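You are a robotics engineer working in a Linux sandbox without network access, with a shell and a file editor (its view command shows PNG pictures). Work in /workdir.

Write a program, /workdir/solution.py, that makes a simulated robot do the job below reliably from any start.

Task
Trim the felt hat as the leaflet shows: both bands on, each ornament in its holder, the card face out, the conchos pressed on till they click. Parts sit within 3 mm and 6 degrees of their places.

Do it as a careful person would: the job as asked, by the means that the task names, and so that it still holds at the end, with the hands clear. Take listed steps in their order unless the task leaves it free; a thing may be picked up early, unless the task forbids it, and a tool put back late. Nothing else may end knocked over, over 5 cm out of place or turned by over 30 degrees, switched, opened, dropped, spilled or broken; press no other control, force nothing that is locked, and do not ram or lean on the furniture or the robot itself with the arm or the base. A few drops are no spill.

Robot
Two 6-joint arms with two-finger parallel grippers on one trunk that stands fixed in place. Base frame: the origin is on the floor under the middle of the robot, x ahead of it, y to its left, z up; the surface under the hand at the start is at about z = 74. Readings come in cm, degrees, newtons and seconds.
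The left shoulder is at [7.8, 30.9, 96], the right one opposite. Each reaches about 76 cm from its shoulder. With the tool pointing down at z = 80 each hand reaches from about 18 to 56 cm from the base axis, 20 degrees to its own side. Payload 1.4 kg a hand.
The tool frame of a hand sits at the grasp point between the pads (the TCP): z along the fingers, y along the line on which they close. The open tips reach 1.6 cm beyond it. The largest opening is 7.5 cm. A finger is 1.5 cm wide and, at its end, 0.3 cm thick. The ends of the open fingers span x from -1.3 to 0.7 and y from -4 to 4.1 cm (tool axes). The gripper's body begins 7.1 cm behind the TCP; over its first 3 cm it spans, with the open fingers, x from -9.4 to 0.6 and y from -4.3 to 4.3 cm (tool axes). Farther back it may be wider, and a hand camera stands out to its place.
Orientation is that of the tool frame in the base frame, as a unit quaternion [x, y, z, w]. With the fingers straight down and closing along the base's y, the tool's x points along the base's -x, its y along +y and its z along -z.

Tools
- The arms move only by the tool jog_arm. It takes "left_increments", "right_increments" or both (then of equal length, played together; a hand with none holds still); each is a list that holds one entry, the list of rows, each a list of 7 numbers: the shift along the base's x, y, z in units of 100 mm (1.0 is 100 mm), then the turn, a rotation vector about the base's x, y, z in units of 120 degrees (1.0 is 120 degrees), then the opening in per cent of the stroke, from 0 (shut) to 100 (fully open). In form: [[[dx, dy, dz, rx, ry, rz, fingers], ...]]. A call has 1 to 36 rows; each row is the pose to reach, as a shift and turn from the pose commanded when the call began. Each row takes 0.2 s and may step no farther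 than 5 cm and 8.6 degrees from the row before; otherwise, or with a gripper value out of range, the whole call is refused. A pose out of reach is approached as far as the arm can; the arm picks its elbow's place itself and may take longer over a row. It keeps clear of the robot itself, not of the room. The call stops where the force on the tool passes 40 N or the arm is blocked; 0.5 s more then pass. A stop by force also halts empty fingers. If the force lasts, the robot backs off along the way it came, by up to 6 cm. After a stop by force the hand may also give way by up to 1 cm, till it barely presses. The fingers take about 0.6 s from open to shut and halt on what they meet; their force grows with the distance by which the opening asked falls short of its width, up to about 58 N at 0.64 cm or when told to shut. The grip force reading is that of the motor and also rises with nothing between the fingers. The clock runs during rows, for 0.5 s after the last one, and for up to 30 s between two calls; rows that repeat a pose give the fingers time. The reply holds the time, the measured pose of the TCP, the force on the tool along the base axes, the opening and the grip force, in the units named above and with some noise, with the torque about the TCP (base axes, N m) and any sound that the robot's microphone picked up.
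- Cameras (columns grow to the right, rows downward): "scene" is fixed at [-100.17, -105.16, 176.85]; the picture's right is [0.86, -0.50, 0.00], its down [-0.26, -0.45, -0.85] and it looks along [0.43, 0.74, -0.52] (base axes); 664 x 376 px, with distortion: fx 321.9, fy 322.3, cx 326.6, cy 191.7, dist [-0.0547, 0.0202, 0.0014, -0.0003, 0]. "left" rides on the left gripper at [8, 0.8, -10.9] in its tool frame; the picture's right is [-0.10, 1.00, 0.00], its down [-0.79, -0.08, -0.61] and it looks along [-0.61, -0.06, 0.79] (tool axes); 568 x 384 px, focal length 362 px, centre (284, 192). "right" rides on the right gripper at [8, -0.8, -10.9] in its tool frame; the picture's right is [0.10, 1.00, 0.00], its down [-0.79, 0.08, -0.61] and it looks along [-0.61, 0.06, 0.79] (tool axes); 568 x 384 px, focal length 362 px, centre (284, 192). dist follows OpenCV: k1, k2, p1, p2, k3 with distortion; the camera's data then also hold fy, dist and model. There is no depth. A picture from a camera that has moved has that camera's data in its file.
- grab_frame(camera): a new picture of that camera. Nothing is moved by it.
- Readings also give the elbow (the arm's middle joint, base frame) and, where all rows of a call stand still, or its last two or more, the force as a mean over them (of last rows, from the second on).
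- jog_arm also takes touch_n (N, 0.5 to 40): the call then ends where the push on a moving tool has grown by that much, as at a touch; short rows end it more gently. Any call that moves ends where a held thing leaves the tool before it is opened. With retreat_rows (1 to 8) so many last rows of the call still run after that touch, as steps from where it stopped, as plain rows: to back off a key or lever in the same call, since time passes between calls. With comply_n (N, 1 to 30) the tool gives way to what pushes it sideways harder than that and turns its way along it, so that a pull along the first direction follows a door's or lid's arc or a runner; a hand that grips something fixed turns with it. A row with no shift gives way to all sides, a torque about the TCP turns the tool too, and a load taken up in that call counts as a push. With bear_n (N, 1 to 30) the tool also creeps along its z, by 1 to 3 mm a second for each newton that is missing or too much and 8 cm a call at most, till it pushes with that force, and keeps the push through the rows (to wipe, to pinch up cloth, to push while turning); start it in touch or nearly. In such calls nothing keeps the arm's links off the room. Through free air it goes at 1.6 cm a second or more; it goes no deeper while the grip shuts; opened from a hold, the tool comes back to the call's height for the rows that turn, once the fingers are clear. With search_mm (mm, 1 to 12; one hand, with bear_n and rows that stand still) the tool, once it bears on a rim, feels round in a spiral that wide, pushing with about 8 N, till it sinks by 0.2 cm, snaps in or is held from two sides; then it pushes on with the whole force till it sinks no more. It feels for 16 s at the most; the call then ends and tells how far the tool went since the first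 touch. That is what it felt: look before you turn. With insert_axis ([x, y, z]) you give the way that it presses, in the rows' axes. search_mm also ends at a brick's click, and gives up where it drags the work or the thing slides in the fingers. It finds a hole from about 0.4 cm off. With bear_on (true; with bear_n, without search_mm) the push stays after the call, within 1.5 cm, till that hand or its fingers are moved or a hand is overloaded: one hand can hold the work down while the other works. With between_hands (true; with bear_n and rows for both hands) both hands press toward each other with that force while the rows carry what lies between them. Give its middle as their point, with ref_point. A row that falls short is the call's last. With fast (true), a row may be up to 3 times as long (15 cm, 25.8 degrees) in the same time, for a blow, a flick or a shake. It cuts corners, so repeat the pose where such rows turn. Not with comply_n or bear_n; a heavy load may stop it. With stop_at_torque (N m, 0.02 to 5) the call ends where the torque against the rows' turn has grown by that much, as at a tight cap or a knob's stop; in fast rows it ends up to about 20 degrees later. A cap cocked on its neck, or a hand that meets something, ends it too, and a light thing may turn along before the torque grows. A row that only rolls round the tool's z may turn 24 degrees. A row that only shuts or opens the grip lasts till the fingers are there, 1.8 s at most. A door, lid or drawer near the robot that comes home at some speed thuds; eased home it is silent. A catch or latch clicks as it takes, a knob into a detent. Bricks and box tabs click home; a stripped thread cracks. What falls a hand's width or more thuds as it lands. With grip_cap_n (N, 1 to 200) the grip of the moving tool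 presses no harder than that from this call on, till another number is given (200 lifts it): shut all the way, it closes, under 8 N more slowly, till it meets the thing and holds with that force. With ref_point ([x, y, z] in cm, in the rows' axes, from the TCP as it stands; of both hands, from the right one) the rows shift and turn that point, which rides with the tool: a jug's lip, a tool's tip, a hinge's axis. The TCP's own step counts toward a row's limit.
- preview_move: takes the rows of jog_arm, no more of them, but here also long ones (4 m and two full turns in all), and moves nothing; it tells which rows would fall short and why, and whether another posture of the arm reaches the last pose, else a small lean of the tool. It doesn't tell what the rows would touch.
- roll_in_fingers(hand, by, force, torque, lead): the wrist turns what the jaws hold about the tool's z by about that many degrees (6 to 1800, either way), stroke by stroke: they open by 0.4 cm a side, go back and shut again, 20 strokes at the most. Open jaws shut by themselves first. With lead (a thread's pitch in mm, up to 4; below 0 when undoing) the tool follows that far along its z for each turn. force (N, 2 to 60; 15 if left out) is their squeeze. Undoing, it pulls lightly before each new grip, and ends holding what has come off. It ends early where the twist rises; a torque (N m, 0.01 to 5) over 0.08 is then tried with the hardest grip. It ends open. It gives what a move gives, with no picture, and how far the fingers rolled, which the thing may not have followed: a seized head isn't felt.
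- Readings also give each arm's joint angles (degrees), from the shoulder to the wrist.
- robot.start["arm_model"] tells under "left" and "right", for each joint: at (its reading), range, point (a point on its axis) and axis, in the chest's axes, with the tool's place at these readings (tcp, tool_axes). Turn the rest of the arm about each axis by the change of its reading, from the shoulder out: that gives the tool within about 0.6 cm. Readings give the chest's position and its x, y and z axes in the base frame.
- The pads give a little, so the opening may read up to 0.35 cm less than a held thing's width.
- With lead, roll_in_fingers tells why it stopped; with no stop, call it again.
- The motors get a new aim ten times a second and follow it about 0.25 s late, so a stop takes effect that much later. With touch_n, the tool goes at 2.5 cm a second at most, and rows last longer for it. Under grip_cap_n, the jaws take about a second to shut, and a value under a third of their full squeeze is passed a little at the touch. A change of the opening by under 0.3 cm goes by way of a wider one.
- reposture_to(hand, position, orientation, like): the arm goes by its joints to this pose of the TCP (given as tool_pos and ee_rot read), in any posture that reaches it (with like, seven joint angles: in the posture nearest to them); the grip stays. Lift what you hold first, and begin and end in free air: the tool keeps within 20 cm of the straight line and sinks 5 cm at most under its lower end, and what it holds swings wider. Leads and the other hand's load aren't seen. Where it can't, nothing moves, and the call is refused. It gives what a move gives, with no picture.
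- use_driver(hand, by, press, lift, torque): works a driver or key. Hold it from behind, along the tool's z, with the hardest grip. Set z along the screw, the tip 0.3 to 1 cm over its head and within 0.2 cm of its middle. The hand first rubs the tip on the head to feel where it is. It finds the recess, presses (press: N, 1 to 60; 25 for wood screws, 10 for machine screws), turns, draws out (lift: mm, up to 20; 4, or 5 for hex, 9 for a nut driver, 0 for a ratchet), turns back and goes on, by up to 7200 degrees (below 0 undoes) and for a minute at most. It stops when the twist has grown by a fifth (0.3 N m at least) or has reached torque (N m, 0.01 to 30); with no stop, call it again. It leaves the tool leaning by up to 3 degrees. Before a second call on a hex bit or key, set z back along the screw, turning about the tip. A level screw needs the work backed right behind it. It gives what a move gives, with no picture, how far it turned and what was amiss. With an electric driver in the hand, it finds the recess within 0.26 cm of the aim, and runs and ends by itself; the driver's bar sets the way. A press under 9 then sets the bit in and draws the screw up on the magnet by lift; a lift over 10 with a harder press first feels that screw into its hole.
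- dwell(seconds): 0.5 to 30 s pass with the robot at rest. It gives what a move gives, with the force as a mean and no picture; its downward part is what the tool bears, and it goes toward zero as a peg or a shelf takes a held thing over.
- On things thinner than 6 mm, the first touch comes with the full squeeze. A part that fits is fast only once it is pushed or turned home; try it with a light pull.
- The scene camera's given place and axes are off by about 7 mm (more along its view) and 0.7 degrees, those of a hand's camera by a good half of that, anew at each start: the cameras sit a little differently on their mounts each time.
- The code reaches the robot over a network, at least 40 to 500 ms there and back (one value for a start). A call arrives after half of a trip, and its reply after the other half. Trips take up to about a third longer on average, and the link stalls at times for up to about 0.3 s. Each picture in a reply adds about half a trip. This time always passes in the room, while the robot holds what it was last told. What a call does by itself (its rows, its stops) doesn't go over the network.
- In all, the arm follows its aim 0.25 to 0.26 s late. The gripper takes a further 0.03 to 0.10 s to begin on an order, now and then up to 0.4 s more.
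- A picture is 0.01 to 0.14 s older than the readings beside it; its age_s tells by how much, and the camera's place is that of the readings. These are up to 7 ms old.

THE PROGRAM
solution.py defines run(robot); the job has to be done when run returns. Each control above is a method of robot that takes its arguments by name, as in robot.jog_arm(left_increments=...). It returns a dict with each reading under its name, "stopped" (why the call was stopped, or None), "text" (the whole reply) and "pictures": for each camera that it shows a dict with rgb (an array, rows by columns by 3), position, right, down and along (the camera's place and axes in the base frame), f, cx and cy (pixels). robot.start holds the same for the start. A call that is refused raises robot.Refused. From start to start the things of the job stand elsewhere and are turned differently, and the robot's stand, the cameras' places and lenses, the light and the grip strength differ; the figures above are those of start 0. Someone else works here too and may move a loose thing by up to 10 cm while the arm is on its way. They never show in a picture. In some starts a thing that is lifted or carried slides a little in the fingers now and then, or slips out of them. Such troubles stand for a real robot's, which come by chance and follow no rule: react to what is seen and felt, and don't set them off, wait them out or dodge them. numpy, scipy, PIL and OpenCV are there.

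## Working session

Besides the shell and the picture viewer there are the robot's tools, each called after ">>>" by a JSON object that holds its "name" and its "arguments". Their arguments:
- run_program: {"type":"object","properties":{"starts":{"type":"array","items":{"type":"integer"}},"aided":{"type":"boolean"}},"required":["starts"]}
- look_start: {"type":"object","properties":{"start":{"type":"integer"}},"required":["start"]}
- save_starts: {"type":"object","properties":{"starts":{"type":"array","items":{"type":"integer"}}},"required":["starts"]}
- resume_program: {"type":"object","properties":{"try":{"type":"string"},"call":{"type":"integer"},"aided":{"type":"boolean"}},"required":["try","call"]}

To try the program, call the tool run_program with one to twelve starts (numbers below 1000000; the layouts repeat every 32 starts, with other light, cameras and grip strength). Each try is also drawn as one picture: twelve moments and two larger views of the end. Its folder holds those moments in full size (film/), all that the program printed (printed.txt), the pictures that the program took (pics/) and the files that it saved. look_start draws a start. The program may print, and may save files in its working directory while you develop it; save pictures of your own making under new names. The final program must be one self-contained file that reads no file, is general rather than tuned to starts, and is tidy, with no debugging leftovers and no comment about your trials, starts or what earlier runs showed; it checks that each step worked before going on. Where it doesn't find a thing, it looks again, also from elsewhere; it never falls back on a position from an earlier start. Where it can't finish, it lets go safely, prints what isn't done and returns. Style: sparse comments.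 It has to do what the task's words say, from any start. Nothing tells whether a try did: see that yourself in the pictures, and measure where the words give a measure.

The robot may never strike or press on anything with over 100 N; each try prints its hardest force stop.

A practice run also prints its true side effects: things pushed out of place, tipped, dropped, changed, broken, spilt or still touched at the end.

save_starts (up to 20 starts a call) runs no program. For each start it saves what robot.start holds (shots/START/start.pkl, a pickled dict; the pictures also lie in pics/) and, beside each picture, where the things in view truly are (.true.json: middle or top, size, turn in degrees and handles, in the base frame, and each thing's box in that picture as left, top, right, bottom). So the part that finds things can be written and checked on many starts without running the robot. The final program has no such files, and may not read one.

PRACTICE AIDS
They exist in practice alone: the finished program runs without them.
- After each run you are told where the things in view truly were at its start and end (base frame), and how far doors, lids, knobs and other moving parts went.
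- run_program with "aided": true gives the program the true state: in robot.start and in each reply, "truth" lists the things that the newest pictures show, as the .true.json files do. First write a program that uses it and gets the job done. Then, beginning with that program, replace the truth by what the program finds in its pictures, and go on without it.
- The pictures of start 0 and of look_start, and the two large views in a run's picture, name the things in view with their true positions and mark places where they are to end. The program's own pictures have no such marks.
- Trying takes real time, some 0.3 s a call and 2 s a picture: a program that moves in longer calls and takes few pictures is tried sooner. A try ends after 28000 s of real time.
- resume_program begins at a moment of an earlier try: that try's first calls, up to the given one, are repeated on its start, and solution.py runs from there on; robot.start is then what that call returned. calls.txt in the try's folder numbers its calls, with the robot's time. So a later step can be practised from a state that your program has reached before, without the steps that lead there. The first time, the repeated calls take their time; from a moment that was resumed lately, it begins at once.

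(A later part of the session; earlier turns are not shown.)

```bash
cd /workdir && ls dev dev/src && wc -l dev/src/*.py && cat dev/src/50_job.py
```

```text
dev:
b1.py
ba.py
bandslip.py
batch.py
body.py
body2.py
body3.py
body4.py
build.sh
c1.py
cal.py
calls.py
dims.py
e1.py
e10.py
e11.py
e2.py
e3.py
e30.py
e31.py
e4.py
e5.py
e6.py
e7.py
e8.py
e9.py
ed.py
em.py
f1.py
f2.py
full.py
g1.py
g2.py
g3.py
h1.py
harness.py
hat.py
held.py
hist.py
ins.py
j1.py
j2.py
j3.py
j4.py
j5.py
j6.py
j7.py
j8.py
joints.py
jumps.py
k.py
k1.py
l1.py
lag.py
lag2.py
layouts.py
leaf.py
lib0.py
lint.py
load.py
m2.py
m3.py
mock.py
ov.py
p1.py
p2.py
p3.py
r1.py
r2.py
r3.py
rim0.py
rim1.py
rim2.py
rim3.py
rim4.py
rows.py
src
src_025
src_028
src_033
src_035
src_039
src_040
src_043
src_044
src_ctx5
src_old
stat.py
t1.py
t2.py
t3.py
t4.py
t5.py
t6.py
t7.py
t8.py
tip.py
tips.py
tr.sh
v1.py
v2.py
v3.py
v4.py
w1.py
w2.py
w3.py
zoom.py

dev/src:
10_geom.py
20_models.py
25_shapes.py
30_vision.py
35_scene.py
37_tip.py
40_motion.py
50_job.py
55_ornament.py
60_concho.py
80_run.py
   124 dev/src/10_geom.py
   193 dev/src/20_models.py
   107 dev/src/25_shapes.py
    92 dev/src/30_vision.py
   296 dev/src/35_scene.py
    71 dev/src/37_tip.py
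   322 dev/src/40_motion.py
   475 dev/src/50_job.py
   261 dev/src/55_ornament.py
   286 dev/src/60_concho.py
    79 dev/src/80_run.py
  2306 total


# ---------------------------------------------------------------- the job

REST = {'left': aim((25, 44, 101)), 'right': aim((25, -44, 101))}
SURVEY = {'left': ((27, 30, 99, 0, -4), (30, 36, 98, -50, 0), (27, 22, 100, 55, 0), (36, 36, 98, -100, 0),
                   (34, 16, 98, -60, 0), (32, 10, 101, -20, 8)),
          'right': ((27, -36, 99, 0, -4), (32, -26, 98, -70, 0), (30, -52, 98, 40, 0), (36, -32, 98, 90, 0),
                    (27, -16, 101, 10, 0), (36, -22, 101, 25, 10))}
SIDES = {'feather board': 'left', 'leather band': 'left', 'pick board': 'right', 'bead band': 'right', 'hat': 'right'}
SWEEP = [('left', *view) for view in ((28, 36, 98, 15, -5), (40, 24, 100, 0, 5), (36, 36, 98, -90, -5), (34, 22, 98, 95, -5),
                                      (40, 38, 100, 0, 12), (38, 10, 99, -10, 7), (42, 26, 98, -105, 0), (44, 28, 98, 80, 0),
                                      (30, 14, 98, -100, 0))]
SWEEP += [('right', *view) for view in ((30, -16, 98, 100, 0), (40, -18, 99, 30, 9), (28, -40, 98, 0, -5), (34, -26, 98, -80, 0),
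                                        (40, -40, 100, 0, 8))]
BANDS = ('leather band', 'bead band')
ORDER = ('card', *CONCHOS, 'star', 'heart', 'daisy', 'flower', 'red', 'teal', 'pheasant')
FRONT = -90
ANY_YAW = np.arange(-180, 180, 10)
BRIM = oval(16.4, 15, 0.7, 40)[0]
LOOSE = (1.0, 1.0, 0.4, 2.2, 2.2, 5)


def tip_grasp(point, yaw, pitch):
    """The tool pose that has the fingertips' lowest part at this point."""
    return aim(point, yaw, pitch) @ shift(-0.05 - 0.55 * np.clip(pitch / 15, -1, 1), 0, -1.42)


def crown_touch(off, angle, side, lean, pitch):
    """In the hat's frame: the tool, leaning outward, with the flat of its shut fingertips this far off the crown."""
    cos, sin = np.cos(np.radians(angle)), np.sin(np.radians(angle))
    wall = flat(9.05 * cos, 7.7 * sin, 6.5, np.degrees(np.arctan2(sin / 7.7, cos / 9.05)))
    return wall @ shift(off + 0.2) @ turn('y', lean) @ tip_grasp((0, 0, 0), side, pitch)


def upright(pose):
    """A stem's pose, set straight in its hole."""
    return flat(*carry(pose, UP) - UP, heading(pose))


def gape(name):
    """How wide the fingers open round an ornament."""
    return 5.5 if name in FEATHERS else 2.6 if name == 'card' else 4.2


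def raised(arm, stand, grasp, z):
    """The tool pose that holds a stem this far above its stand. The higher it is, the more its hole lets it lean."""
    return arm.eased(stand @ shift(z=z) @ grasp, min(2 + z * z, 12), inv(grasp)[:3, 3])


def tipped(arm, pose, grasp):
    """The tool pose that grasps a stem. If the arm is nearly stretched, the closing fingers tip the stem toward it in its hole."""
    closing = unit(grasp[:3, 1] * (1, 1, 0))
    angles = [0, *sorted(np.degrees(pose[2, :3] @ closing) + np.array([-2.5, 0, 2.5]), key=abs)]
    return max((pose @ shift(z=1) @ screw(np.r_[0, 0, 0, angle * np.cross(UP, closing)]) @ shift(z=-1) @ grasp
                for angle in angles), key=arm.ease)


def way_up(place):
    """The way out from a concho: upward, and outward too if the robot's platform is close above."""
    return UP + (place[0, 3] < 20) * 0.5 * place[0, :3]


def tilt_of(T):
    return np.degrees(np.arccos(min(T[2, 2], 1)))


class Job:
    def __init__(self, robot):
        self.robot, self.scene = robot, Scene()
        self.arms = {hand: Arm(robot, self.scene, hand) for hand in HANDS}
        self.done, self.troubles, self.vouched = [], {}, set()
        self.misses, self.chance = 0, np.random.default_rng(0)
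        self.tip = self.out = self.twist = self.lean = None

    def use(self, hand):
        """An arm to work with; the other one goes out of its way."""
        for other, arm in self.arms.items():
            if other != hand and np.linalg.norm(gap(arm.tool, REST[other])[:3]) > 6:
                arm.travel(REST[other])
        return self.arms[hand]

    def holder(self, name):
        return self.arms.get(self.scene.bearer.get(name))

    def seat(self, name):
        bearer, pose = SEATS[name]
        return self.scene[bearer] @ pose

    def rank(self, arm, options, skip=(), low=0):
        """Of the options (cost, tool poses, opening, result), the cheapest that is within reach and free: (cost, result) or None.

        After a miss the costs are shuffled a little, so that another way gets its turn.
        """
        reachable, best = [], None
        for cost, poses, opening, result in options:
            joints = list(itertools.takewhile(lambda q: slack(q) > 2, map(arm.joints_for, poses)))
            if len(joints) == len(poses):
                spare, folds = min(map(slack, joints)), [q[2] for q in joints]
                strain = (max(0, 12 - spare) / 6) ** 2 + max(0, max(folds) - 125) / 10 + np.interp(min(folds), (24, 36, 48), (3.5, 1, 0))
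                reachable.append((cost + strain + 0.7 * self.misses * self.chance.random(), joints, opening, result))
        for cost, joints, opening, result in sorted(reachable, key=lambda option: option[0]):
            if best and best[0] <= cost:
                break
            room = arm.clearance(joints, opening, (), skip, low).min()
            cost += 6 * max(0, 0.6 - room)
            if room > -0.3 and not (best and best[0] <= cost):
                best = cost, result
        return best

    def check_round(self, point, seen):
        """Make sure that the large things near a point are where they were."""
        for name in ('hat', *BOARDS):
            near = KINDS[name].solid(carry(inv(self.scene[name]), point)) < 5
            if near and not seen[name][0] and seen[name][1] > 40 and name not in self.vouched:
                raise Moved(name)

    def take(self, arm, name, grasp, out, opening, width):
        """Close in on a thing against the way out, by sight, and shut the fingers on it. Returns how far the grasp is off."""
        scene = self.scene

        def place(distance):
            T = tipped(arm, scene[name], grasp) if name in RACKS and width < 1 else scene[name] @ grasp
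            T = T @ inv(grasp) @ shift(*distance * unit(out)) @ grasp
            return arm.eased(T) if distance > 1 else T

        def look():
            seen, mark = arm.look(), scene.bearer[name] or name
            trace('take', name, seen)
            if not (seen[name][0] or seen[mark][0] or seen[mark][1] < 12 or mark in self.vouched):
                raise Moved(mark)
            self.check_round(place(0)[:3, 3], seen)

        clear = np.linalg.norm(out)
        arm.travel(place(clear + 2 * (slack(arm.joints_for(place(clear + 2))) > 3)), opening)
        look()
        arm.slide(place(clear))
        arm.settle(place(clear), tolerance=0.2, tries=2)
        look()
        arm.slide(place(0.25))
        if np.linalg.norm(gap(arm.tool, place(0.25))[:3]) > 2.5:
            arm.withdraw(3 * unit(carry(scene[name], out) - scene[name][:3, 3]))
            raise Failed(f'the fingers land on the {name}')
        arm.settle(place(0), tries=2)
        arm.look()
        arm.settle(place(0), tries=3)
        arm.set_fingers(0, grip_cap_n=30)
        off, arm.origin = gap(inv(arm.tool) @ place(0), np.eye(4)), (arm.tool, scene[name])
        arm.set_fingers(0, grip_cap_n=200)
        arm.grip = arm.opening
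        trace('grip', name, arm.grip, off)
        if abs(arm.grip - width) > 0.1 + 0.15 * width:
            arm.set_fingers(opening)
            arm.slide(place(clear))
            raise Moved(name)
        return off

    def recheck(self, arm):
        """Look at the hat again, allowing for what a touch may have moved."""
        scene = self.scene
        marks = self.hat_parts()
        scene.doubt('hat', (0.02, 0.02, 0, 0, 0, 0.05))
        if 'leather band' in marks:
            scene.doubt('leather band', (0.01, 0.01, 0, 0, 0, 0.15))
        seen = arm.look()
        if not any(seen[mark][0] for mark in marks):
            scene.doubt('hat', (0.4, 0.4, 0, 0, 0, 1.5))
            seen.update({mark: scene.track(mark, arm.picture) for mark in marks[::-1]})
            found, expected = np.sum([seen[mark] for mark in marks], 0)
            if not found and expected > 20 and 'hat' not in self.vouched:
                raise Moved('hat')
        trace('look', arm.load, seen)

    def refit(self, arm):
        """Fit the held thing to the last picture: as it was, or slid in the fingers if that fits clearly better."""
        scene, name = self.scene, arm.load

        def fit(spread, worth=1, swing=0):
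            trial = scene.copy()
            trial.value[name] = shift(z=0.8) @ turn('y', swing) @ shift(z=-0.8) @ scene.value[name]
            trial.doubt(name, spread, inv(scene.value[name])[:3, 3])
            return worth * trial.track(name, arm.picture)[0] - 21 * bool(swing), trial

        slid = (0.2, 0.2, 0.2, 1, 1, 0) if name in CONCHOS else (0.25, 0.1, 0.25, 2, 5, 2)
        trials = [fit((0.02, 0.01, 0.02, 0.1, 0.2, 0.1), 1.25), fit(slid)]
        if name in BANDS and not any(found for found, _ in trials):
            trials += [fit((0.3, 0.15, 0.3, 4, 5, 5), 1, swing) for swing in (12, -12, 24, -24, 36, -36, 48, -48)]
        found, trial = max(trials, key=lambda trial: trial[0])
        trace('refit', name, [count for count, _ in trials], gap(trial.value[name], scene.value[name]))
        if found:
            scene.adopt(trial)
        elif name in BANDS and abs(arm.opening - arm.grip) > 0.05:
            raise Failed(f'the {name} has slid in the fingers')

    # ------------------------------------------------------------ finding things

    def glance(self, arm, x, y, z, yaw, pitch):
        if slack(arm.joints_for(aim((x, y, z), yaw, pitch))) > 0.5:
            arm.travel(aim((x, y, z), yaw, pitch), STROKE)
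        arm.look()
        self.scene.track('fingers', arm.picture)
        return arm.picture

    def find(self, name, centre, radius, yaws, pictures=(), spread=LYING):
        """Locate a thing in these pictures or, failing that, in new ones from other sides."""
        pictures, turns = list(pictures), [0, 45, -45, 80, -80]
        while len(pictures) < 2 or not self.scene.locate(name, pictures[-5:], centre, radius, yaws, spread):
            if not turns:
                raise Failed(f'the {name} is not to be found')
            arm = next((arm for arm in self.arms.values() if arm.load), self.arms['left' if centre[1] > 3 else 'right'])
            yaw = arm.bearing(centre) + turns.pop(0)
            if self.use(arm.hand).view(centre, (yaw, yaw - 15, yaw + 15), 32, 36, list(KINDS), 94) is not None:
                pictures.append(arm.picture)
        trace('found', name, self.scene[name][:3, 3], heading(self.scene[name]))

    def find_again(self, name):
        """Search round the place where a thing was. If it still lies there, later pictures need not prove it."""
        before = self.scene[name]
        x, y, yaws = *before[:2, 3], heading(before) + 7 * np.arange(-5 - self.misses, 6 + self.misses)
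        radius = 11 + 3 * self.misses
        if name in BANDS:
            self.find(name, np.array([x, y, TABLE + (0.7 if name == 'leather band' else 1.5)]), radius, ANY_YAW, (), (1, 1, 0.6, 2, 2, 5))
        else:
            self.find(name, np.array([x, y, TABLE]), radius, yaws)
        if name == 'hat' and 'hat' in self.done:
            self.find_hat_front()
        if np.linalg.norm((self.scene[name] - before)[:2, 3]) < 1.2:
            self.vouched.add(name)

    def survey(self):
        scene, pictures = self.scene, {}
        for hand, side, board, band, z in (('left', 1, 'feather board', 'leather band', 0.8), ('right', -1, 'pick board', 'bead band', 2)):
            arm = self.use(hand)
            pictures[hand] = [self.glance(arm, *view) for view in SURVEY[hand][:4]]
            self.find(board, np.array([36, 31 * side - 9, TABLE]), 18, FRONT + np.arange(-36, 37, 6), pictures[hand])
            for name, (rack, x) in RACKS.items():
                if rack == board:
                    scene.put(name, shift(x, 11.78, 0.8), (0.06, 0.06, 0.02, 2.5, 2.5, 4), board)
            self.find(band, carry(scene[board], (0, -4, z)), 16, ANY_YAW, pictures[hand], LOOSE)
            pictures[hand] += [self.glance(arm, *view) for view in SURVEY[hand][4:]]
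        between = (scene['feather board'] + scene['pick board'])[:3, 3] / 2
        self.find('hat', between + (5, 0, 0), 16, ANY_YAW, pictures['left'][4:5] + pictures['right'][3:])
        behind = np.array([68, between[1], TABLE])
        scene.locate('leaflet', pictures['left'][5:] + pictures['right'][4:], behind, 12, FRONT + np.arange(-24, 25, 4))
        trace('leaflet', 'leaflet' in scene and (scene['leaflet'][:3, 3], heading(scene['leaflet'])))

    def find_studs(self):
        """The studs tell how the hat is turned."""
        scene = self.scene
        for side in (0, 180, 90, -90):
            there = scene['hat'] @ turn('z', side)
            studs = carry(there, (13.5, 0, 0.5))
            arm = self.use('left' if studs[1] > 3 else 'right')
            yaws = sorted(arm.bearing(studs) + np.arange(-90, 91, 30), key=lambda yaw: abs(wrap(yaw - heading(there) - 180)))
            scene.doubt('hat', (0.1, 0.1, 0, 0, 0, 4))
            seen = arm.view(studs, yaws, 15, 24, (), 88)
            if seen is None:
                continue
            marks = scene.stud_marks(arm.picture)
            trace('studs', marks.max(), marks.argmax(), seen)
            if marks.max() > 0.075:
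                scene.put('hat', scene['hat'] @ turn('z', marks.argmax()), (0.3, 0.3, 0.02, 0.05, 0.05, 1))
                scene.track('hat', arm.picture)
                return
            if not seen['hat'][0] and 'hat' not in self.vouched:
                raise Moved('hat')
        raise Failed('the studs are not to be found')

    def find_hat_front(self):
        if 'leather band' not in self.done:
            return self.find_studs()
        self.scene.doubt('hat', (0.2, 0.2, 0, 0, 0, 6))
        self.view_hat(0)

    # ------------------------------------------------------------ the hat

    def hat_parts(self):
        return [name for name in self.scene.bearer if 'hat' in self.scene.chain(name)]

    def plan_twist(self, move):
        """A part of the hat's move that both hands can follow with the crown between them, and where each touches it.

        The fingers slip least where the oval widens ahead of them.
        """
        plans = []
        for part, across in itertools.product({min(1, most / abs(move[5])) for most in (65, 48, 32)}, range(50, 171, 20)):
            stages, best = [moved(self.scene['hat'], k * part * move) for k in (0, 0.5, 1)], []
            for arm, angle in zip(self.arms.values(), (across, across - 180)):
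                touches = itertools.product([angle - heading(stages[1])], (90, -90), (8, 15, 22), (0, 15, -15, 30))
                options = [(abs(touch[2] - 15) / 20 + abs(touch[3]) / 30,
                            [T @ crown_touch(off, *touch) for T in stages for off in (-1.5, 2)], 0, touch) for touch in touches]
                best.append(self.rank(arm, options, ['hat']))
            if all(best):
                costs, touches = zip(*best)
                slip = np.sign(move[5]) * np.sin(np.radians(2 * touches[0][0]))
                plans.append((sum(costs) + slip - part * abs(move[5]) / 15, part * move, touches))
        if not plans:
            raise Failed('the hat cannot be turned')
        return min(plans, key=lambda plan: plan[0])[1:]

    def twist_hat(self, move):
        scene, (move, touches) = self.scene, self.plan_twist(move)
        trace('twist', move, touches)
        self.use('left')
        for arm, touch in zip(self.arms.values(), touches):
            arm.travel(arm.eased(shift(z=6) @ scene['hat'] @ crown_touch(2, *touch)), 0)
            self.recheck(arm)
        turning = [(k, -0.2, 8) for k in np.linspace(0, 1, int(abs(move[5]) / 7) + 2)]
        for k, off, force in [(0, 2, 0), (0, 0.8, 0), (0, 0, 0.5), (0, -0.2, 4), *turning, (1, 0, 4), (1, 0.3, 0.5), (1, 2, 0)]:
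            hat = moved(scene['hat'], k * move)
            for arm, touch in zip(self.arms.values(), touches):
                goal = hat @ crown_touch(off, *touch)
                arm.bear(goal, force * unit((hat - goal)[:3, 3] * (1, 1, 0)))
                trace('squeeze', arm.hand, k, off, gap(goal, arm.tool)[:3], arm.reply[arm.hand + '_wrist_force'], tru('hat'))
        for arm in self.arms.values():
            arm.withdraw(6 * UP)
        self.find_moved_hat(moved(scene['hat'], move))

    def push_hat(self, move):
        """Shift the hat by this much or by a part of it, with the parted fingers against its crown. Returns whether a hand could."""
        scene, hat, options = self.scene, self.scene['hat'], []
        for part, off, pitch, z in itertools.product((1, 0.6), (0, 20, -20, 45, -45), (0, 6, -8), (5.2, 6.5)):
            way = part * carry(turn('z', off), move) * np.cos(np.radians(off))
            grasp = aim(hat[:3, 3] + (z + 1.2) * UP, np.degrees(np.arctan2(-way[1], -way[0])), pitch)
            backs = np.arange(12, 6, -0.1)
            tips = carry(grasp, [(0.7, -2.5, 1.2), (0.7, 2.5, 1.2)]) - backs[:, None, None] * unit(way)
            touch = shift(*-backs[np.argmax(hat_solid(carry(inv(hat), tips)).min(1) < 0)] * unit(way)) @ grasp
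            start, end = shift(*-0.8 * unit(way)) @ touch, shift(*way) @ touch
            if scene.distance(carry(shift(*way) @ hat, BRIM), self.hat_parts()).min() > 0:
                options.append((abs(off) / 20 - 3 * part, [shift(z=7) @ start, start, end], 5, (way, inv(hat) @ start, inv(hat) @ end)))
        plans = [(*plan, hand) for hand, arm in self.arms.items() if (plan := self.rank(arm, options, ['hat'], 0.5))]
        if plans:
            _, (way, start, end), hand = min(plans, key=lambda plan: plan[0])
            trace('push hat', hand, way)
            arm = self.use(hand)
            arm.travel(shift(z=7) @ hat @ start, 5)
            self.recheck(arm)
            arm.slide(scene['hat'] @ start)
            arm.settle(scene['hat'] @ start, tolerance=0.2)
            arm.slide(scene['hat'] @ end, 0.3, False)
            arm.withdraw(-unit(way))
            arm.withdraw(7 * UP)
            self.find_moved_hat(shift(*way) @ scene['hat'])
        return bool(plans)

    def find_moved_hat(self, expected):
        self.scene.put('hat', flat(*expected[:2, 3], TABLE, heading(expected)), (2, 2, 0.02, 0.05, 0.05, 10))
        self.find('hat', self.scene['hat'][:3, 3], 8, heading(expected) + np.arange(-70, 71, 7))
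        self.find_hat_front()

    def turn_hat(self):
        """Turn the hat on the spot till its holder side is toward the robot."""
        self.find_studs()
        goal = flat(*self.scene['hat'][:3, 3], FRONT)
        for _ in range(6):
            move = gap(goal, self.scene['hat']) * (1, 1, 0, 0, 0, 1)
            if abs(move[5]) < 9:
                return
            self.twist_hat(move)
        raise Failed('the hat does not turn')

    def place_hat(self, reach):
        """Shift the hat to a free place if it is close to the robot, or if its holders are beyond this reach of the left hand."""
        scene, shifts = self.scene, np.array([(x, y, 0) for x in range(-10, 11) for y in range(9)])
        for _ in range(3):
            free = scene.distance(carry(scene['hat'], BRIM) + shifts[:, None], self.hat_parts()).min(1) > 0.3
            stretch = np.linalg.norm((self.seat('red')[:3, 3] + shifts - BASE['left'])[:, :2], axis=1)
            cramp = np.maximum(36 - scene['hat'][0, 3] - shifts[:, 0], 0)
            cost = np.maximum(stretch, reach) + 2 * cramp + 0.4 * np.linalg.norm(shifts, axis=1)
            move = shifts[np.argmin(cost + 99 * (~free & shifts.any(1)))]
            if np.linalg.norm(move) < 2.5 or not self.push_hat(move):
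                return

    # ------------------------------------------------------------ the bands

    def band_grasps(self, name):
        """Grasps across the band; the leather's wall leans inward, and the fingers lean with it."""
        ring, lean = (oval(9.85, 8.49, 1.5, 30), 6) if name == 'leather band' else (oval(9.97, 8.6, -0.55, 30), 0)
        return [(abs(pitch - 5) / 30, flat(*P, np.degrees(np.arctan2(T[1], T[0]))) @ turn('x', -lean) @ tip_grasp((0, 0, 0), way, pitch))
                for P, T in zip(*ring) for way in (0, 180) for pitch in (-10, 5, 20, 32)]

    def band_seats(self, name):
        return [self.seat(name) @ turn('z', spin) for spin in ((0,) if name == 'leather band' else (0, 180))]

    def lift_band(self, name):
        scene, plans = self.scene, []
        grasps, top = self.band_grasps(name), 13.3 - SEATS[name][1][2, 3]
        options = [(cost, [scene[name] @ grasp, shift(z=4) @ scene[name] @ grasp, *(seat @ shift(z=z) @ grasp for z in (top - 5, top))],
                    (2.2, 2.2, 0.5, 0.5), grasp)
                   for cost, grasp in grasps for seat in self.band_seats(name)]
        for hand, arm in self.arms.items():
            if plan := self.rank(arm, options, (), 0.3):
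                plans.append((*plan, hand))
        if not plans:
            raise Failed(f'no hand can bring the {name} to the hat')
        _, grasp, hand = min(plans, key=lambda plan: plan[0])
        arm, width = self.use(hand), 0.33 if name == 'leather band' else 0.68
        trace('plan', name, hand, grasp[:3, 3], heading(grasp), tilt_of(grasp @ DOWN), [plan[0] for plan in plans])
        off = self.take(arm, name, grasp, 2.6 * UP, 2.4, width)
        scene.put(name, screw(off * (1, 0, 1, 0, 1, 0)) @ inv(grasp), (0.15, 0.15, 0.15, 2, 2, 2), hand, grasp[:3, 3])
        arm.withdraw(4 * UP)
        arm.look()
        self.refit(arm)

    def lower_band(self, arm, name):
        """Lower the band over the crown till the inner finger has no more room; from there it slides home."""
        scene, rest = self.scene, SEATS[name][1][2, 3]

        def ease(seat, z):
            return slack(arm.joints_for(seat @ shift(z=z) @ inv(scene.value[name])))

        seats = [seat for seat in self.band_seats(name) if ease(seat, 13.3 - rest) > 0.5]
        if not seats:
            raise Failed('the hat is out of reach')
        spin = inv(self.seat(name)) @ max(seats, key=lambda seat: ease(seat, 6))

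        def goal(z):
            held = scene.value[name]
            outward = unit(inv(held)[:3, 3] * (1, 1, 0)) * (0.25 if z < 9 else 0)
            return self.seat(name) @ spin @ shift(*outward + (0, 0, z - rest)) @ inv(held), held[:3, 3]

        arm.travel(goal(13.3)[0])
        self.recheck(arm)
        self.refit(arm)
        heights = np.arange(8, rest, -0.2)
        room = arm.clearance([arm.joints_for(goal(z)[0]) for z in heights], arm.grip + 0.3)
        lowest = heights[max(np.argmax(np.r_[room, -1] < 0) - 1, 0)]
        for z in (12.2, 9.5, lowest + 1.2):
            arm.slide(goal(z)[0], pace=0.4)
            arm.settle(*goal(z), 0.15, 2)
            self.recheck(arm)
            self.refit(arm)
        arm.settle(*goal(lowest), 0.15, 2)
        trace('release', name, lowest, self.misfit(name))
        arm.set_fingers(arm.grip + 0.6)
        scene.put(name, SEATS[name][1] @ spin, (0.12, 0.12, 0.4, 1.5, 1.5, 3), 'hat')
        scene.doubt('hat', (0.3, 0.3, 0, 0, 0, 1))
        arm.withdraw(-2.5 * arm.tool[:3, 2])
        arm.set_fingers(arm.grip + 2)
        arm.withdraw((11 - lowest) * UP)

    def view_hat(self, angle):
        """Look at the hat's holder side, if possible with the hand that is nearer. Returns the edge points found, by name."""
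        point = carry(self.scene['hat'] @ turn('z', angle), (0, -9, 2.5))
        for arm in sorted(self.arms.values(), key=lambda arm: np.linalg.norm(arm.tool[:3, 3] - point)):
            if seen := self.use(arm.hand).view(point, arm.bearing(point) + np.array([0, 20, -20, 40, -40]), 40, 24, list(SEATS)):
                trace('check', seen)
                return Counter({name: found for name, (found, _) in seen.items()})
        return Counter()

    def band_seated(self, name):
        scene, found = self.scene, self.view_hat(-35) + self.view_hat(35)
        if not found[name] and not found['hat'] and 'hat' not in self.vouched:
            raise Moved('hat')
        pose, rest = scene.value[name], SEATS[name][1][2, 3]
        trace('band', name, self.misfit(name))
        if not found[name] or abs(pose[2, 3] - rest) > 0.3 or tilt_of(pose) > 2:
            return False
        scene.put(name, flat(*pose[:2, 3], rest, heading(pose)), (0.08, 0.08, 0.02, 0.1, 0.1, 0.8), 'hat')
        self.view_hat(0)
        return True

    def fit_band(self, name):
        if self.scene.bearer[name] == 'hat':
            self.scene.doubt(name, (0.15, 0.15, 0.5, 2, 2, 6))
            if self.band_seated(name):
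                return
        if self.holder(name) and not isinstance(self.troubles[name], Moved):
            self.put_back(self.holder(name))
            self.find_again(name)
        if not self.holder(name):
            self.lift_band(name)
        self.lower_band(self.holder(name), name)
        if not self.band_seated(name):
            raise Failed(f'the {name} is not seated')
```

```bash
cd /workdir && cat dev/src/60_concho.py dev/src/80_run.py
```

```text
    # ------------------------------------------------------------ the conchos

    def concho_rests(self, eye, ray):
        """The poses in which a concho could rest with its stone on this ray: flat, or leaning on a board's rim."""
        def stone(z):
            return eye + ray * (TABLE + z - eye[2]) / ray[2]

        rests = [shift(*stone(1.0)[:2], TABLE)]
        for board in (self.scene[name] for name in BOARDS):
            local = carry(inv(board), stone(1.35))[:2]
            outside = np.abs(local) - (12.5, 15)
            if outside.max() < 0.6:
                rests = [shift(*stone(1.86)[:2], TABLE + 0.86)]
            if -0.3 < outside.max() < 2.2:
                away = heading(board) + np.degrees(np.arctan2(*(np.sign(local) * (outside == outside.max()))[::-1]))
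                rests.append(flat(*stone(1.4), away) @ turn('y', 25) @ shift(z=-1))
        return rests

    def concho_sightings(self, picture):
        """The poses in which a picture may show a concho that is not known yet."""
        scene = self.scene
        scene.advance(picture.hand, picture.q)
        camera = scene.camera(picture.hand)
        for u, radius in picture.turquoise_spots():
            ray = carry(camera, np.r_[(u - picture.centre) / picture.focal, 1]) - camera[:3, 3]
            depth = (TABLE + 1.3 - camera[2, 3]) / min(ray[2], -0.1)
            point = camera[:3, 3] + depth * ray
            if 0.25 < radius * depth / picture.focal < 0.75 and scene.clear_line(camera[:3, 3], point + UP):
                yield from (pose for pose in self.concho_rests(camera[:3, 3], ray)
                            if all(np.linalg.norm((scene[name] - pose)[:2, 3]) > 2.2 for name in CONCHOS if name in scene))

    def spot_conchos(self, picture):
        scene = self.scene
        for pose in self.concho_sightings(picture):
            for name in [name for name in CONCHOS if name not in scene][:1]:
                trial = scene.copy()
                trial.put(name, pose, (0.25, 0.25, 0.1, 1, 4, 0.01) if tilt_of(pose) > 5 else (0.25, 0.25, 0.03, 0.2, 0.2, 0.01))
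                found = trial.track(name, picture)[0]
                trace('spot', pose[:3, 3], tilt_of(pose), found)
                if found >= KINDS[name].enough:
                    scene.adopt(trial)

    def find_concho(self, name):
        """Look over the table till all conchos are known. The one that is wanted has to be among them."""
        for hand, *view in SWEEP:
            if all(other in self.scene for other in CONCHOS):
                break
            self.spot_conchos(self.glance(self.use(hand), *view))
        if name not in self.scene:
            raise Failed('a concho is not to be found')

    def inspect_concho(self, name, again=True):
        """Look at a concho from close by and from two sides, and settle how it rests. It may have been shifted."""
        scene, pictures, tracked, trials = self.scene, [], [], []
        point = carry(scene[name], UP)
        arm = self.use('left' if point[1] > 0 else 'right')
        scene.doubt(name, (0.5, 0.5, 0, 0, 0, 0))
        for side in np.array([1, -1]) * (35 + 15 * self.misses):
            if seen := arm.view(point, arm.bearing(point) + side * np.array([1, 0.5, 1.7, 0, 2.3, 3]), 32 - 4 * self.misses, 19, [name]):
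                self.check_round(point, seen)
                tracked += [(len(pictures), scene[name])] * (seen[name][0] > 20)
                pictures.append(arm.picture)
        scene.forget(name)
        if not pictures:
            return self.find_concho(name)
        sightings = [(k, pose) for k, picture in enumerate(pictures) for pose in self.concho_sightings(picture)
                     if np.linalg.norm(pose[:2, 3] - point[:2]) < 14]
        for k, pose in sightings or tracked:
            trial = scene.copy()
            trial.put(name, pose, (0.25, 0.25, 0.12, 1.5, 5, 0.01) if tilt_of(pose) > 5 else (0.25, 0.25, 0.03, 0.2, 0.2, 0.01))
            trials.append((sum(trial.track(name, picture)[0] for picture in pictures[k:] + pictures[:k]), trial))
        found, trial = max(trials, key=lambda trial: trial[0], default=(0, None))
        trace('inspect', name, [(count, round(tilt_of(trial[name]))) for count, trial in trials], trial and trial[name][:3, 3], tc(point))
        if found < KINDS[name].enough:
            raise Failed('a concho is not where it was')
        scene.adopt(trial)
        if again and np.linalg.norm(scene[name][:2, 3] - point[:2]) > 3:
            self.inspect_concho(name, False)

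    def rim_grasp(self, arm, name, place, pitch, opening):
        """The best grasp with this pitch round a concho at a place: (cost, grasp) or None."""
        grasps = [tip_grasp((0, 0, 0.2), yaw, pitch) for yaw in range(0, 360, 15)]
        sights = np.linspace([(place @ grasp @ MOUNT[arm.hand])[:3, 3] for grasp in grasps], place[:3, 3], 12)
        options = [(abs(pitch) / 25 + 2 * hidden, [place @ shift(*z * way_up(place)) @ grasp for z in (0, 4.2)], opening, grasp)
                   for grasp, hidden in zip(grasps, robot_solid(sights).min(0) < 0.8)]
        return self.rank(arm, options, [name], 0.55)

    def plan_carry(self, arm, name, start, end, steepest=20):
        """The cheapest way (cost, grasp at the start) to carry a concho between two places, or None."""
        plans = []
        for pitch in (0, 10, -10, 20, -20, 30, -29, 38, -36):
            if abs(pitch) > steepest or (plans and abs(pitch) / 12.5 > min(plan[0] for plan in plans)):
                break
            taking = self.rim_grasp(arm, name, start, pitch, 3.9)
            leaving = taking and self.rim_grasp(arm, name, end, pitch, 3.3)
            if leaving:
                plans.append((taking[0] + leaving[0], taking[1]))
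        return min(plans, key=lambda plan: plan[0], default=None)

    def relay_places(self, name):
        """Flat free places, those that suit both arms first."""
        P = np.array([(x, y, z) for x in range(26, 56, 2) for y in range(-20, 28, 2) for z in (TABLE, TABLE + 0.86)])
        rings = np.r_[oval(1.8, 1.8, -0.1, 8)[0], oval(3, 3, 1.6, 12)[0], oval(2.6, 2.6, 0.6, 12)[0]]
        d = self.scene.distance(P[:, None] + rings, [name])
        P = P[(d[:, :8] < 0).all(1) & (d[:, 8:] > 0.5).all(1)]
        far = np.max([np.linalg.norm((P - BASE[hand])[:, :2], axis=1) for hand in HANDS], 0)
        cost = np.maximum(far, 44) - 1.5 * np.minimum(self.scene.distance(P + 8 * UP, [name], 7), 7)
        return [shift(*p) for p in P[np.argsort(cost)][:60:3]]

    def lift_concho(self, arm, name, grasp):
        place = self.scene[name]
        off = self.take(arm, name, grasp, 2.2 * way_up(place), 4.2, 2.3)
        self.scene.put(name, screw(off * (1, 0, 1, 0, 1, 0)) @ inv(grasp), (0.1, 0.1, 0.1, 1.5, 1.5, 0.01), arm.hand)
        arm.withdraw(3 * way_up(shift(*place[:3, 3])))
        arm.look()
        self.refit(arm)

    def held_plan(self, arm, name, place):
        """The best turn in which a held concho can be brought to a place: (cost, yaw) or None."""
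        options = [(0, [place @ flat(0, 0, z, yaw) @ inv(self.scene.value[name]) for z in (0, 3.2)], 3.3, yaw) for yaw in range(0, 360, 10)]
        return self.rank(arm, options, [name], 0.55)

    def plan_fetch(self, name, start, dearest):
        """A way (cost, grasp, hand) to take up a concho from this place and set it down near the hat, or None."""
        for hand in sorted(HANDS, key=lambda hand: np.linalg.norm(start[:3, 3] - BASE[hand])):
            arm = self.arms[hand]
            if (lift := self.plan_carry(arm, name, start, start, 40)) and lift[0] < 2 * dearest:
                plans = [plan for place in self.relay_places(name)[:12:3] if (plan := self.plan_carry(arm, name, start, place, 40))]
                if plans:
                    return *min(plans, key=lambda plan: plan[0]), hand

    def push_ways(self, name):
        """Straight ways over the free table, each with how far it ends from a place where a concho can be grasped."""
        start, ways = self.scene[name][:3, 3] * (1, 1, 0) + TABLE * UP, []
        funnel = np.array([oval(r, r, 0.7, 10)[0] for r in np.linspace(0.6 if tilt_of(self.scene[name]) > 5 else 1.5, 1.5, 10)])
        for length, angle in itertools.product((3.5, 5.5, 8, 11, 14), np.radians(range(0, 360, 15))):
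            way = length * np.array([np.cos(angle), np.sin(angle), 0])
            if self.scene.distance(np.linspace(start + 2 * unit(way), start + way, 10)[:, None] + funnel, [name]).min() > 0.3:
                ways.append(way)
        ends = (start + way for way in ways)
        near = (end for end in ends if end[0] > 20.5 and min(np.linalg.norm((end - base)[:2]) for base in BASE.values()) < 61)
        good = list(itertools.islice((end for end in near if self.plan_fetch(name, shift(*end), 4)), 8))
        return [(min(np.linalg.norm(start + way - end) for end in good), way) for way in ways if good]

    def push_concho(self, name):
        """Push a concho that no hand can grasp along the table, with the flat of the shut fingers. They may rise as they go."""
        scene, plans = self.scene, []

        def stroke(way, side, pitch, leans, count):
            """Tool poses from just behind the concho to the way's end, with the concho's place as their origin."""
            for part in np.linspace(0, 1, count):
                lean = np.interp(part, (0, 1), leans)
                R = turn('z', np.degrees(np.arctan2(way[1], way[0]))) @ turn('y', lean) @ aim((0, 0, 0), side, pitch)
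                behind = 1.45 + 0.5 * np.tan(np.radians(max(lean, 0))) + 0.7 * (1 - part)
                yield shift(*part * way - behind * unit(way) + 0.25 * UP) @ R @ shift(-0.05, 0, -1.42)

        def there(T, height=0):
            return shift(*scene[name][:2, 3], TABLE + height) @ T

        ways = [(left, way) for left, way in self.push_ways(name) if left < 5]
        for hand, arm in self.arms.items():
            options = []
            for (left, way), side, pitch, lean in itertools.product(ways, (90, -90), (0, 10, -10, 18, -18, 28, -28),
                                                                    (-25, -12, 0, 15, 26, 35, 42, 48, 54, 59)):
                if slack(arm.joints_for(there(next(stroke(way, side, pitch, (lean, lean), 1))))) > 2:
                    for leans in ((lean, lean), (lean, 0.75 * lean), (lean, 0.45 * lean)):
                        poses = list(stroke(way, side, pitch, leans, 3))
                        cost = left + np.linalg.norm(way) / 8 + abs(lean) / 40 + abs(pitch) / 15
                        options.append((cost, [there(poses[0], 2), *map(there, poses)], 0, (way, side, pitch, leans)))
            if plan := self.rank(arm, options, [name], 0.6):
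                plans.append((*plan, hand))
        if not plans:
            raise Hopeless('a concho is out of reach')
        _, plan, hand = min(plans, key=lambda plan: plan[0])
        trace('plan drag', name, hand, [_], plan[0], plan[3][0], plan[1:])
        arm, poses = self.use(hand), list(stroke(*plan, 8))
        arm.travel(there(poses[0], 2), 0)
        for height in (2, 1.2, 0):
            arm.settle(there(poses[0], height), TIPS, 0.15, 3)
            seen = arm.look()
            trace('over', name, seen, scene[name][:3, 3], carry(arm.tool, 1.42 * UP), tc(scene[name][:3, 3]))
            if height == 2:
                self.check_round(scene[name][:3, 3], seen)
                if seen[name][1] > 15 and not seen[name][0]:
                    raise Moved(name)
        path = [arm.joints_for(there(T)) for T in poses]
        arm.follow(list(itertools.takewhile(lambda q: slack(q) > 0, path)), 0.2)
        scene.put(name, shift(*scene[name][:2, 3] + plan[0][:2], TABLE))
        arm.withdraw(3 * UP - 0.5 * unit(plan[0]))
        self.inspect_concho(name)

    def take_concho(self, name, stud):
        """Take up a concho: with the right hand if that can carry it straight to its stud."""
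        scene = self.scene
        if name not in scene:
            self.find_concho(name)
        self.inspect_concho(name)
        for _ in range(5):
            direct = tilt_of(scene[name]) < 5 and self.plan_carry(self.arms['right'], name, scene[name], stud)
            plan = (*direct, 'right') if direct and direct[0] < 4 else self.plan_fetch(name, scene[name], 8)
            if plan:
                trace('fetch', name, plan[0], plan[2], tilt_of(plan[1] @ DOWN))
                return self.lift_concho(self.use(plan[2]), name, plan[1])
            self.push_concho(name)
        raise Failed('a concho is out of reach')

    def relay(self, arm, name, stud):
        """Set the held concho down where the right hand can take it to its stud."""
        scene, plans = self.scene, []
        for place in self.relay_places(name):
            first = self.held_plan(arm, name, place)
            second = first and self.plan_carry(self.arms['right'], name, place, stud)
            if second:
                plans.append((first[0] + second[0], place, first[1]))
            if len(plans) > 3 or (plans and plans[-1][0] < 1):
                break
        if not plans:
            raise Failed('there is no place to set a concho down')
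        _, place, yaw = min(plans, key=lambda plan: plan[0])
        trace('relay', name, _, arm.hand, place[:3, 3])
        arm.travel(place @ flat(0, 0, 2.5, yaw) @ inv(scene.value[name]))
        arm.look()
        self.refit(arm)
        arm.slide(place @ flat(0, 0, -0.1, yaw) @ inv(scene.value[name]), pace=0.3, free=False)
        arm.set_fingers(3.4)
        scene.put(name, shift(*scene[name][:2, 3], place[2, 3]), (0.3, 0.3, 0.03, 0.2, 0.2, 0.01))
        arm.withdraw(4 * UP)
        if not arm.look()[name][0]:
            self.inspect_concho(name)

    def press_concho(self, arm, name, stud):
        scene = self.scene
        plan = self.held_plan(arm, name, scene['hat'] @ stud)
        if not plan:
            raise Failed('the stud is out of reach')

        def goal(z, aside=(0, 0)):
            return scene['hat'] @ stud @ flat(*aside, z, plan[1]) @ inv(scene.value[name]), scene.value[name][:3, 3]

        def astray(aside):
            x, y, z = (inv(scene['hat'] @ stud) @ scene[name])[:3, 3]
            return z > 0.3 and np.hypot(x - aside[0], y - aside[1]) > 0.16

        arm.travel(goal(3.2)[0])
        self.recheck(arm)
        self.refit(arm)
        arm.settle(*goal(1.8), 0.15, 3)
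        self.recheck(arm)
        self.refit(arm)
        arm.heard = ''
        for aside in [(0, 0)] * 4 + [(0.15, 0), (-0.15, 0), (0, 0.15), (0, -0.15)]:
            arm.settle(*goal(1, aside), 0.1, 3)
            self.recheck(arm)
            self.refit(arm)
            arm.settle(*goal(0.8, aside), 0.06, 4)
            for z in np.arange(0.15, -3, -0.5):
                arm.nudge(*goal(z, aside), free=False)
                trace('press', z, carry(inv(scene['hat'] @ stud), scene[name][:3, 3]), arm.reply[arm.hand + '_wrist_force'], arm.heard, tc(scene[name][:3, 3], 'hat'))
                if arm.heard or astray(aside) or arm.reply[arm.hand + '_wrist_force'][2] > 20:
                    break
            if 'snap' in arm.heard or 'click' in arm.heard:
                break
            arm.nudge(*goal(1, aside), free=False)
        else:
            raise Failed('a concho does not click on')
        arm.nudge(*goal(0), free=False)
        arm.set_fingers(3.3)
        scene.put(name, stud @ turn('z', plan[1]), (0.05, 0.05, 0.05, 0.5, 0.5, 0.01), 'hat')
        arm.withdraw(4 * UP)
        arm.look()
        trace('check', name, arm.seen, tc(scene[name][:3, 3], 'hat'))

    def fit_concho(self, name):
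        """A concho that is held steeply, or that would not click, is first set down and taken anew."""
        scene, right = self.scene, self.arms['right']
        stud, stale = shift(*STUDS[CONCHOS.index(name)], 0.6), self.holder(name)
        if not stale:
            self.take_concho(name, scene['hat'] @ stud)
        if stale or not right.load or tilt_of(inv(scene.value[name]) @ DOWN) > 24 or not self.held_plan(right, name, scene['hat'] @ stud):
            self.relay(self.use(self.holder(name).hand), name, scene['hat'] @ stud)
            plan = self.plan_carry(self.use('right'), name, scene[name], scene['hat'] @ stud)
            if not plan:
                raise Failed('a concho is out of reach')
            self.lift_concho(right, name, plan[1])
        self.press_concho(right, name, stud)

    # ------------------------------------------------------------ the steps in their order

    def back_off(self):
        """Raise both hands out of whatever they are in."""
        for arm in self.arms.values():
            if arm.asked == 0 and not arm.load:
                arm.set_fingers(2)
            if arm.tool[2, 3] < 92:
                arm.withdraw(5 * UP)

    def home(self, arm):
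        """The tool pose that has the held thing where it was taken from; a band may have swung in the fingers since."""
        tool, thing = arm.origin
        level = thing @ inv(self.scene.value[arm.load])
        return level if arm.load in BANDS and slack(arm.joints_for(level)) > 3 else tool

    def put_back(self, arm):
        arm.travel(arm.eased(shift(z=3.6) @ self.home(arm)))
        arm.look()
        self.let_go(arm)

    def let_go(self, arm):
        name = arm.load
        arm.slide(self.home(arm), 0.3, False)
        arm.set_fingers(arm.grip + 1)
        self.scene.hand_over(name, None, LYING)
        arm.withdraw(6 * UP)

    def recover(self, failure):
        self.back_off()
        if isinstance(failure, (Moved, Dropped)):
            if failure.name in CONCHOS:
                self.scene.put(failure.name, shift(*self.scene[failure.name][:2, 3], TABLE))
            elif failure.name not in RACKS:
                self.find_again('hat' if failure.name in self.done else failure.name)

    def attempt(self, name, step, *arguments):
        """Try a step several times. If it does not work, leave the hands empty."""
        self.vouched, failure = set(), None
        for self.misses in range(5):
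            try:
                if failure:
                    self.recover(failure)
                step(*arguments)
                self.done.append(name)
                trace('DONE', name)
                return True
            except Failed as trouble:
                failure = self.troubles[name] = trouble
                trace('FAILED', name, failure)
                if isinstance(failure, Hopeless):
                    break
        self.back_off()
        if self.holder(name):
            self.put_back(self.holder(name))
        return False

    def trim(self):
        if (self.attempt('survey', self.survey) and self.attempt('hat', self.turn_hat)
                and all(self.attempt(name, self.fit_band, name) for name in BANDS)):
            for name in ORDER + CONCHOS:
                if name in ('card', 'flower'):
                    self.attempt('hat', self.place_hat, 49 if name == 'flower' else 99)
                if name not in self.done:
                    self.attempt(name, self.fit_concho if name in CONCHOS else self.fit_ornament, name)
        for hand, arm in self.arms.items():
            arm.travel(REST[hand])


def run(robot):
    job = Job(robot)
    try:
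        job.trim()
    except (Failed, robot.Refused) as failure:
        print(f'Stopped: {failure}')
    for name in BANDS + ORDER:
        if name not in job.done:
            print(f'Not done: {name}. {job.troubles.get(name, "")}')
```

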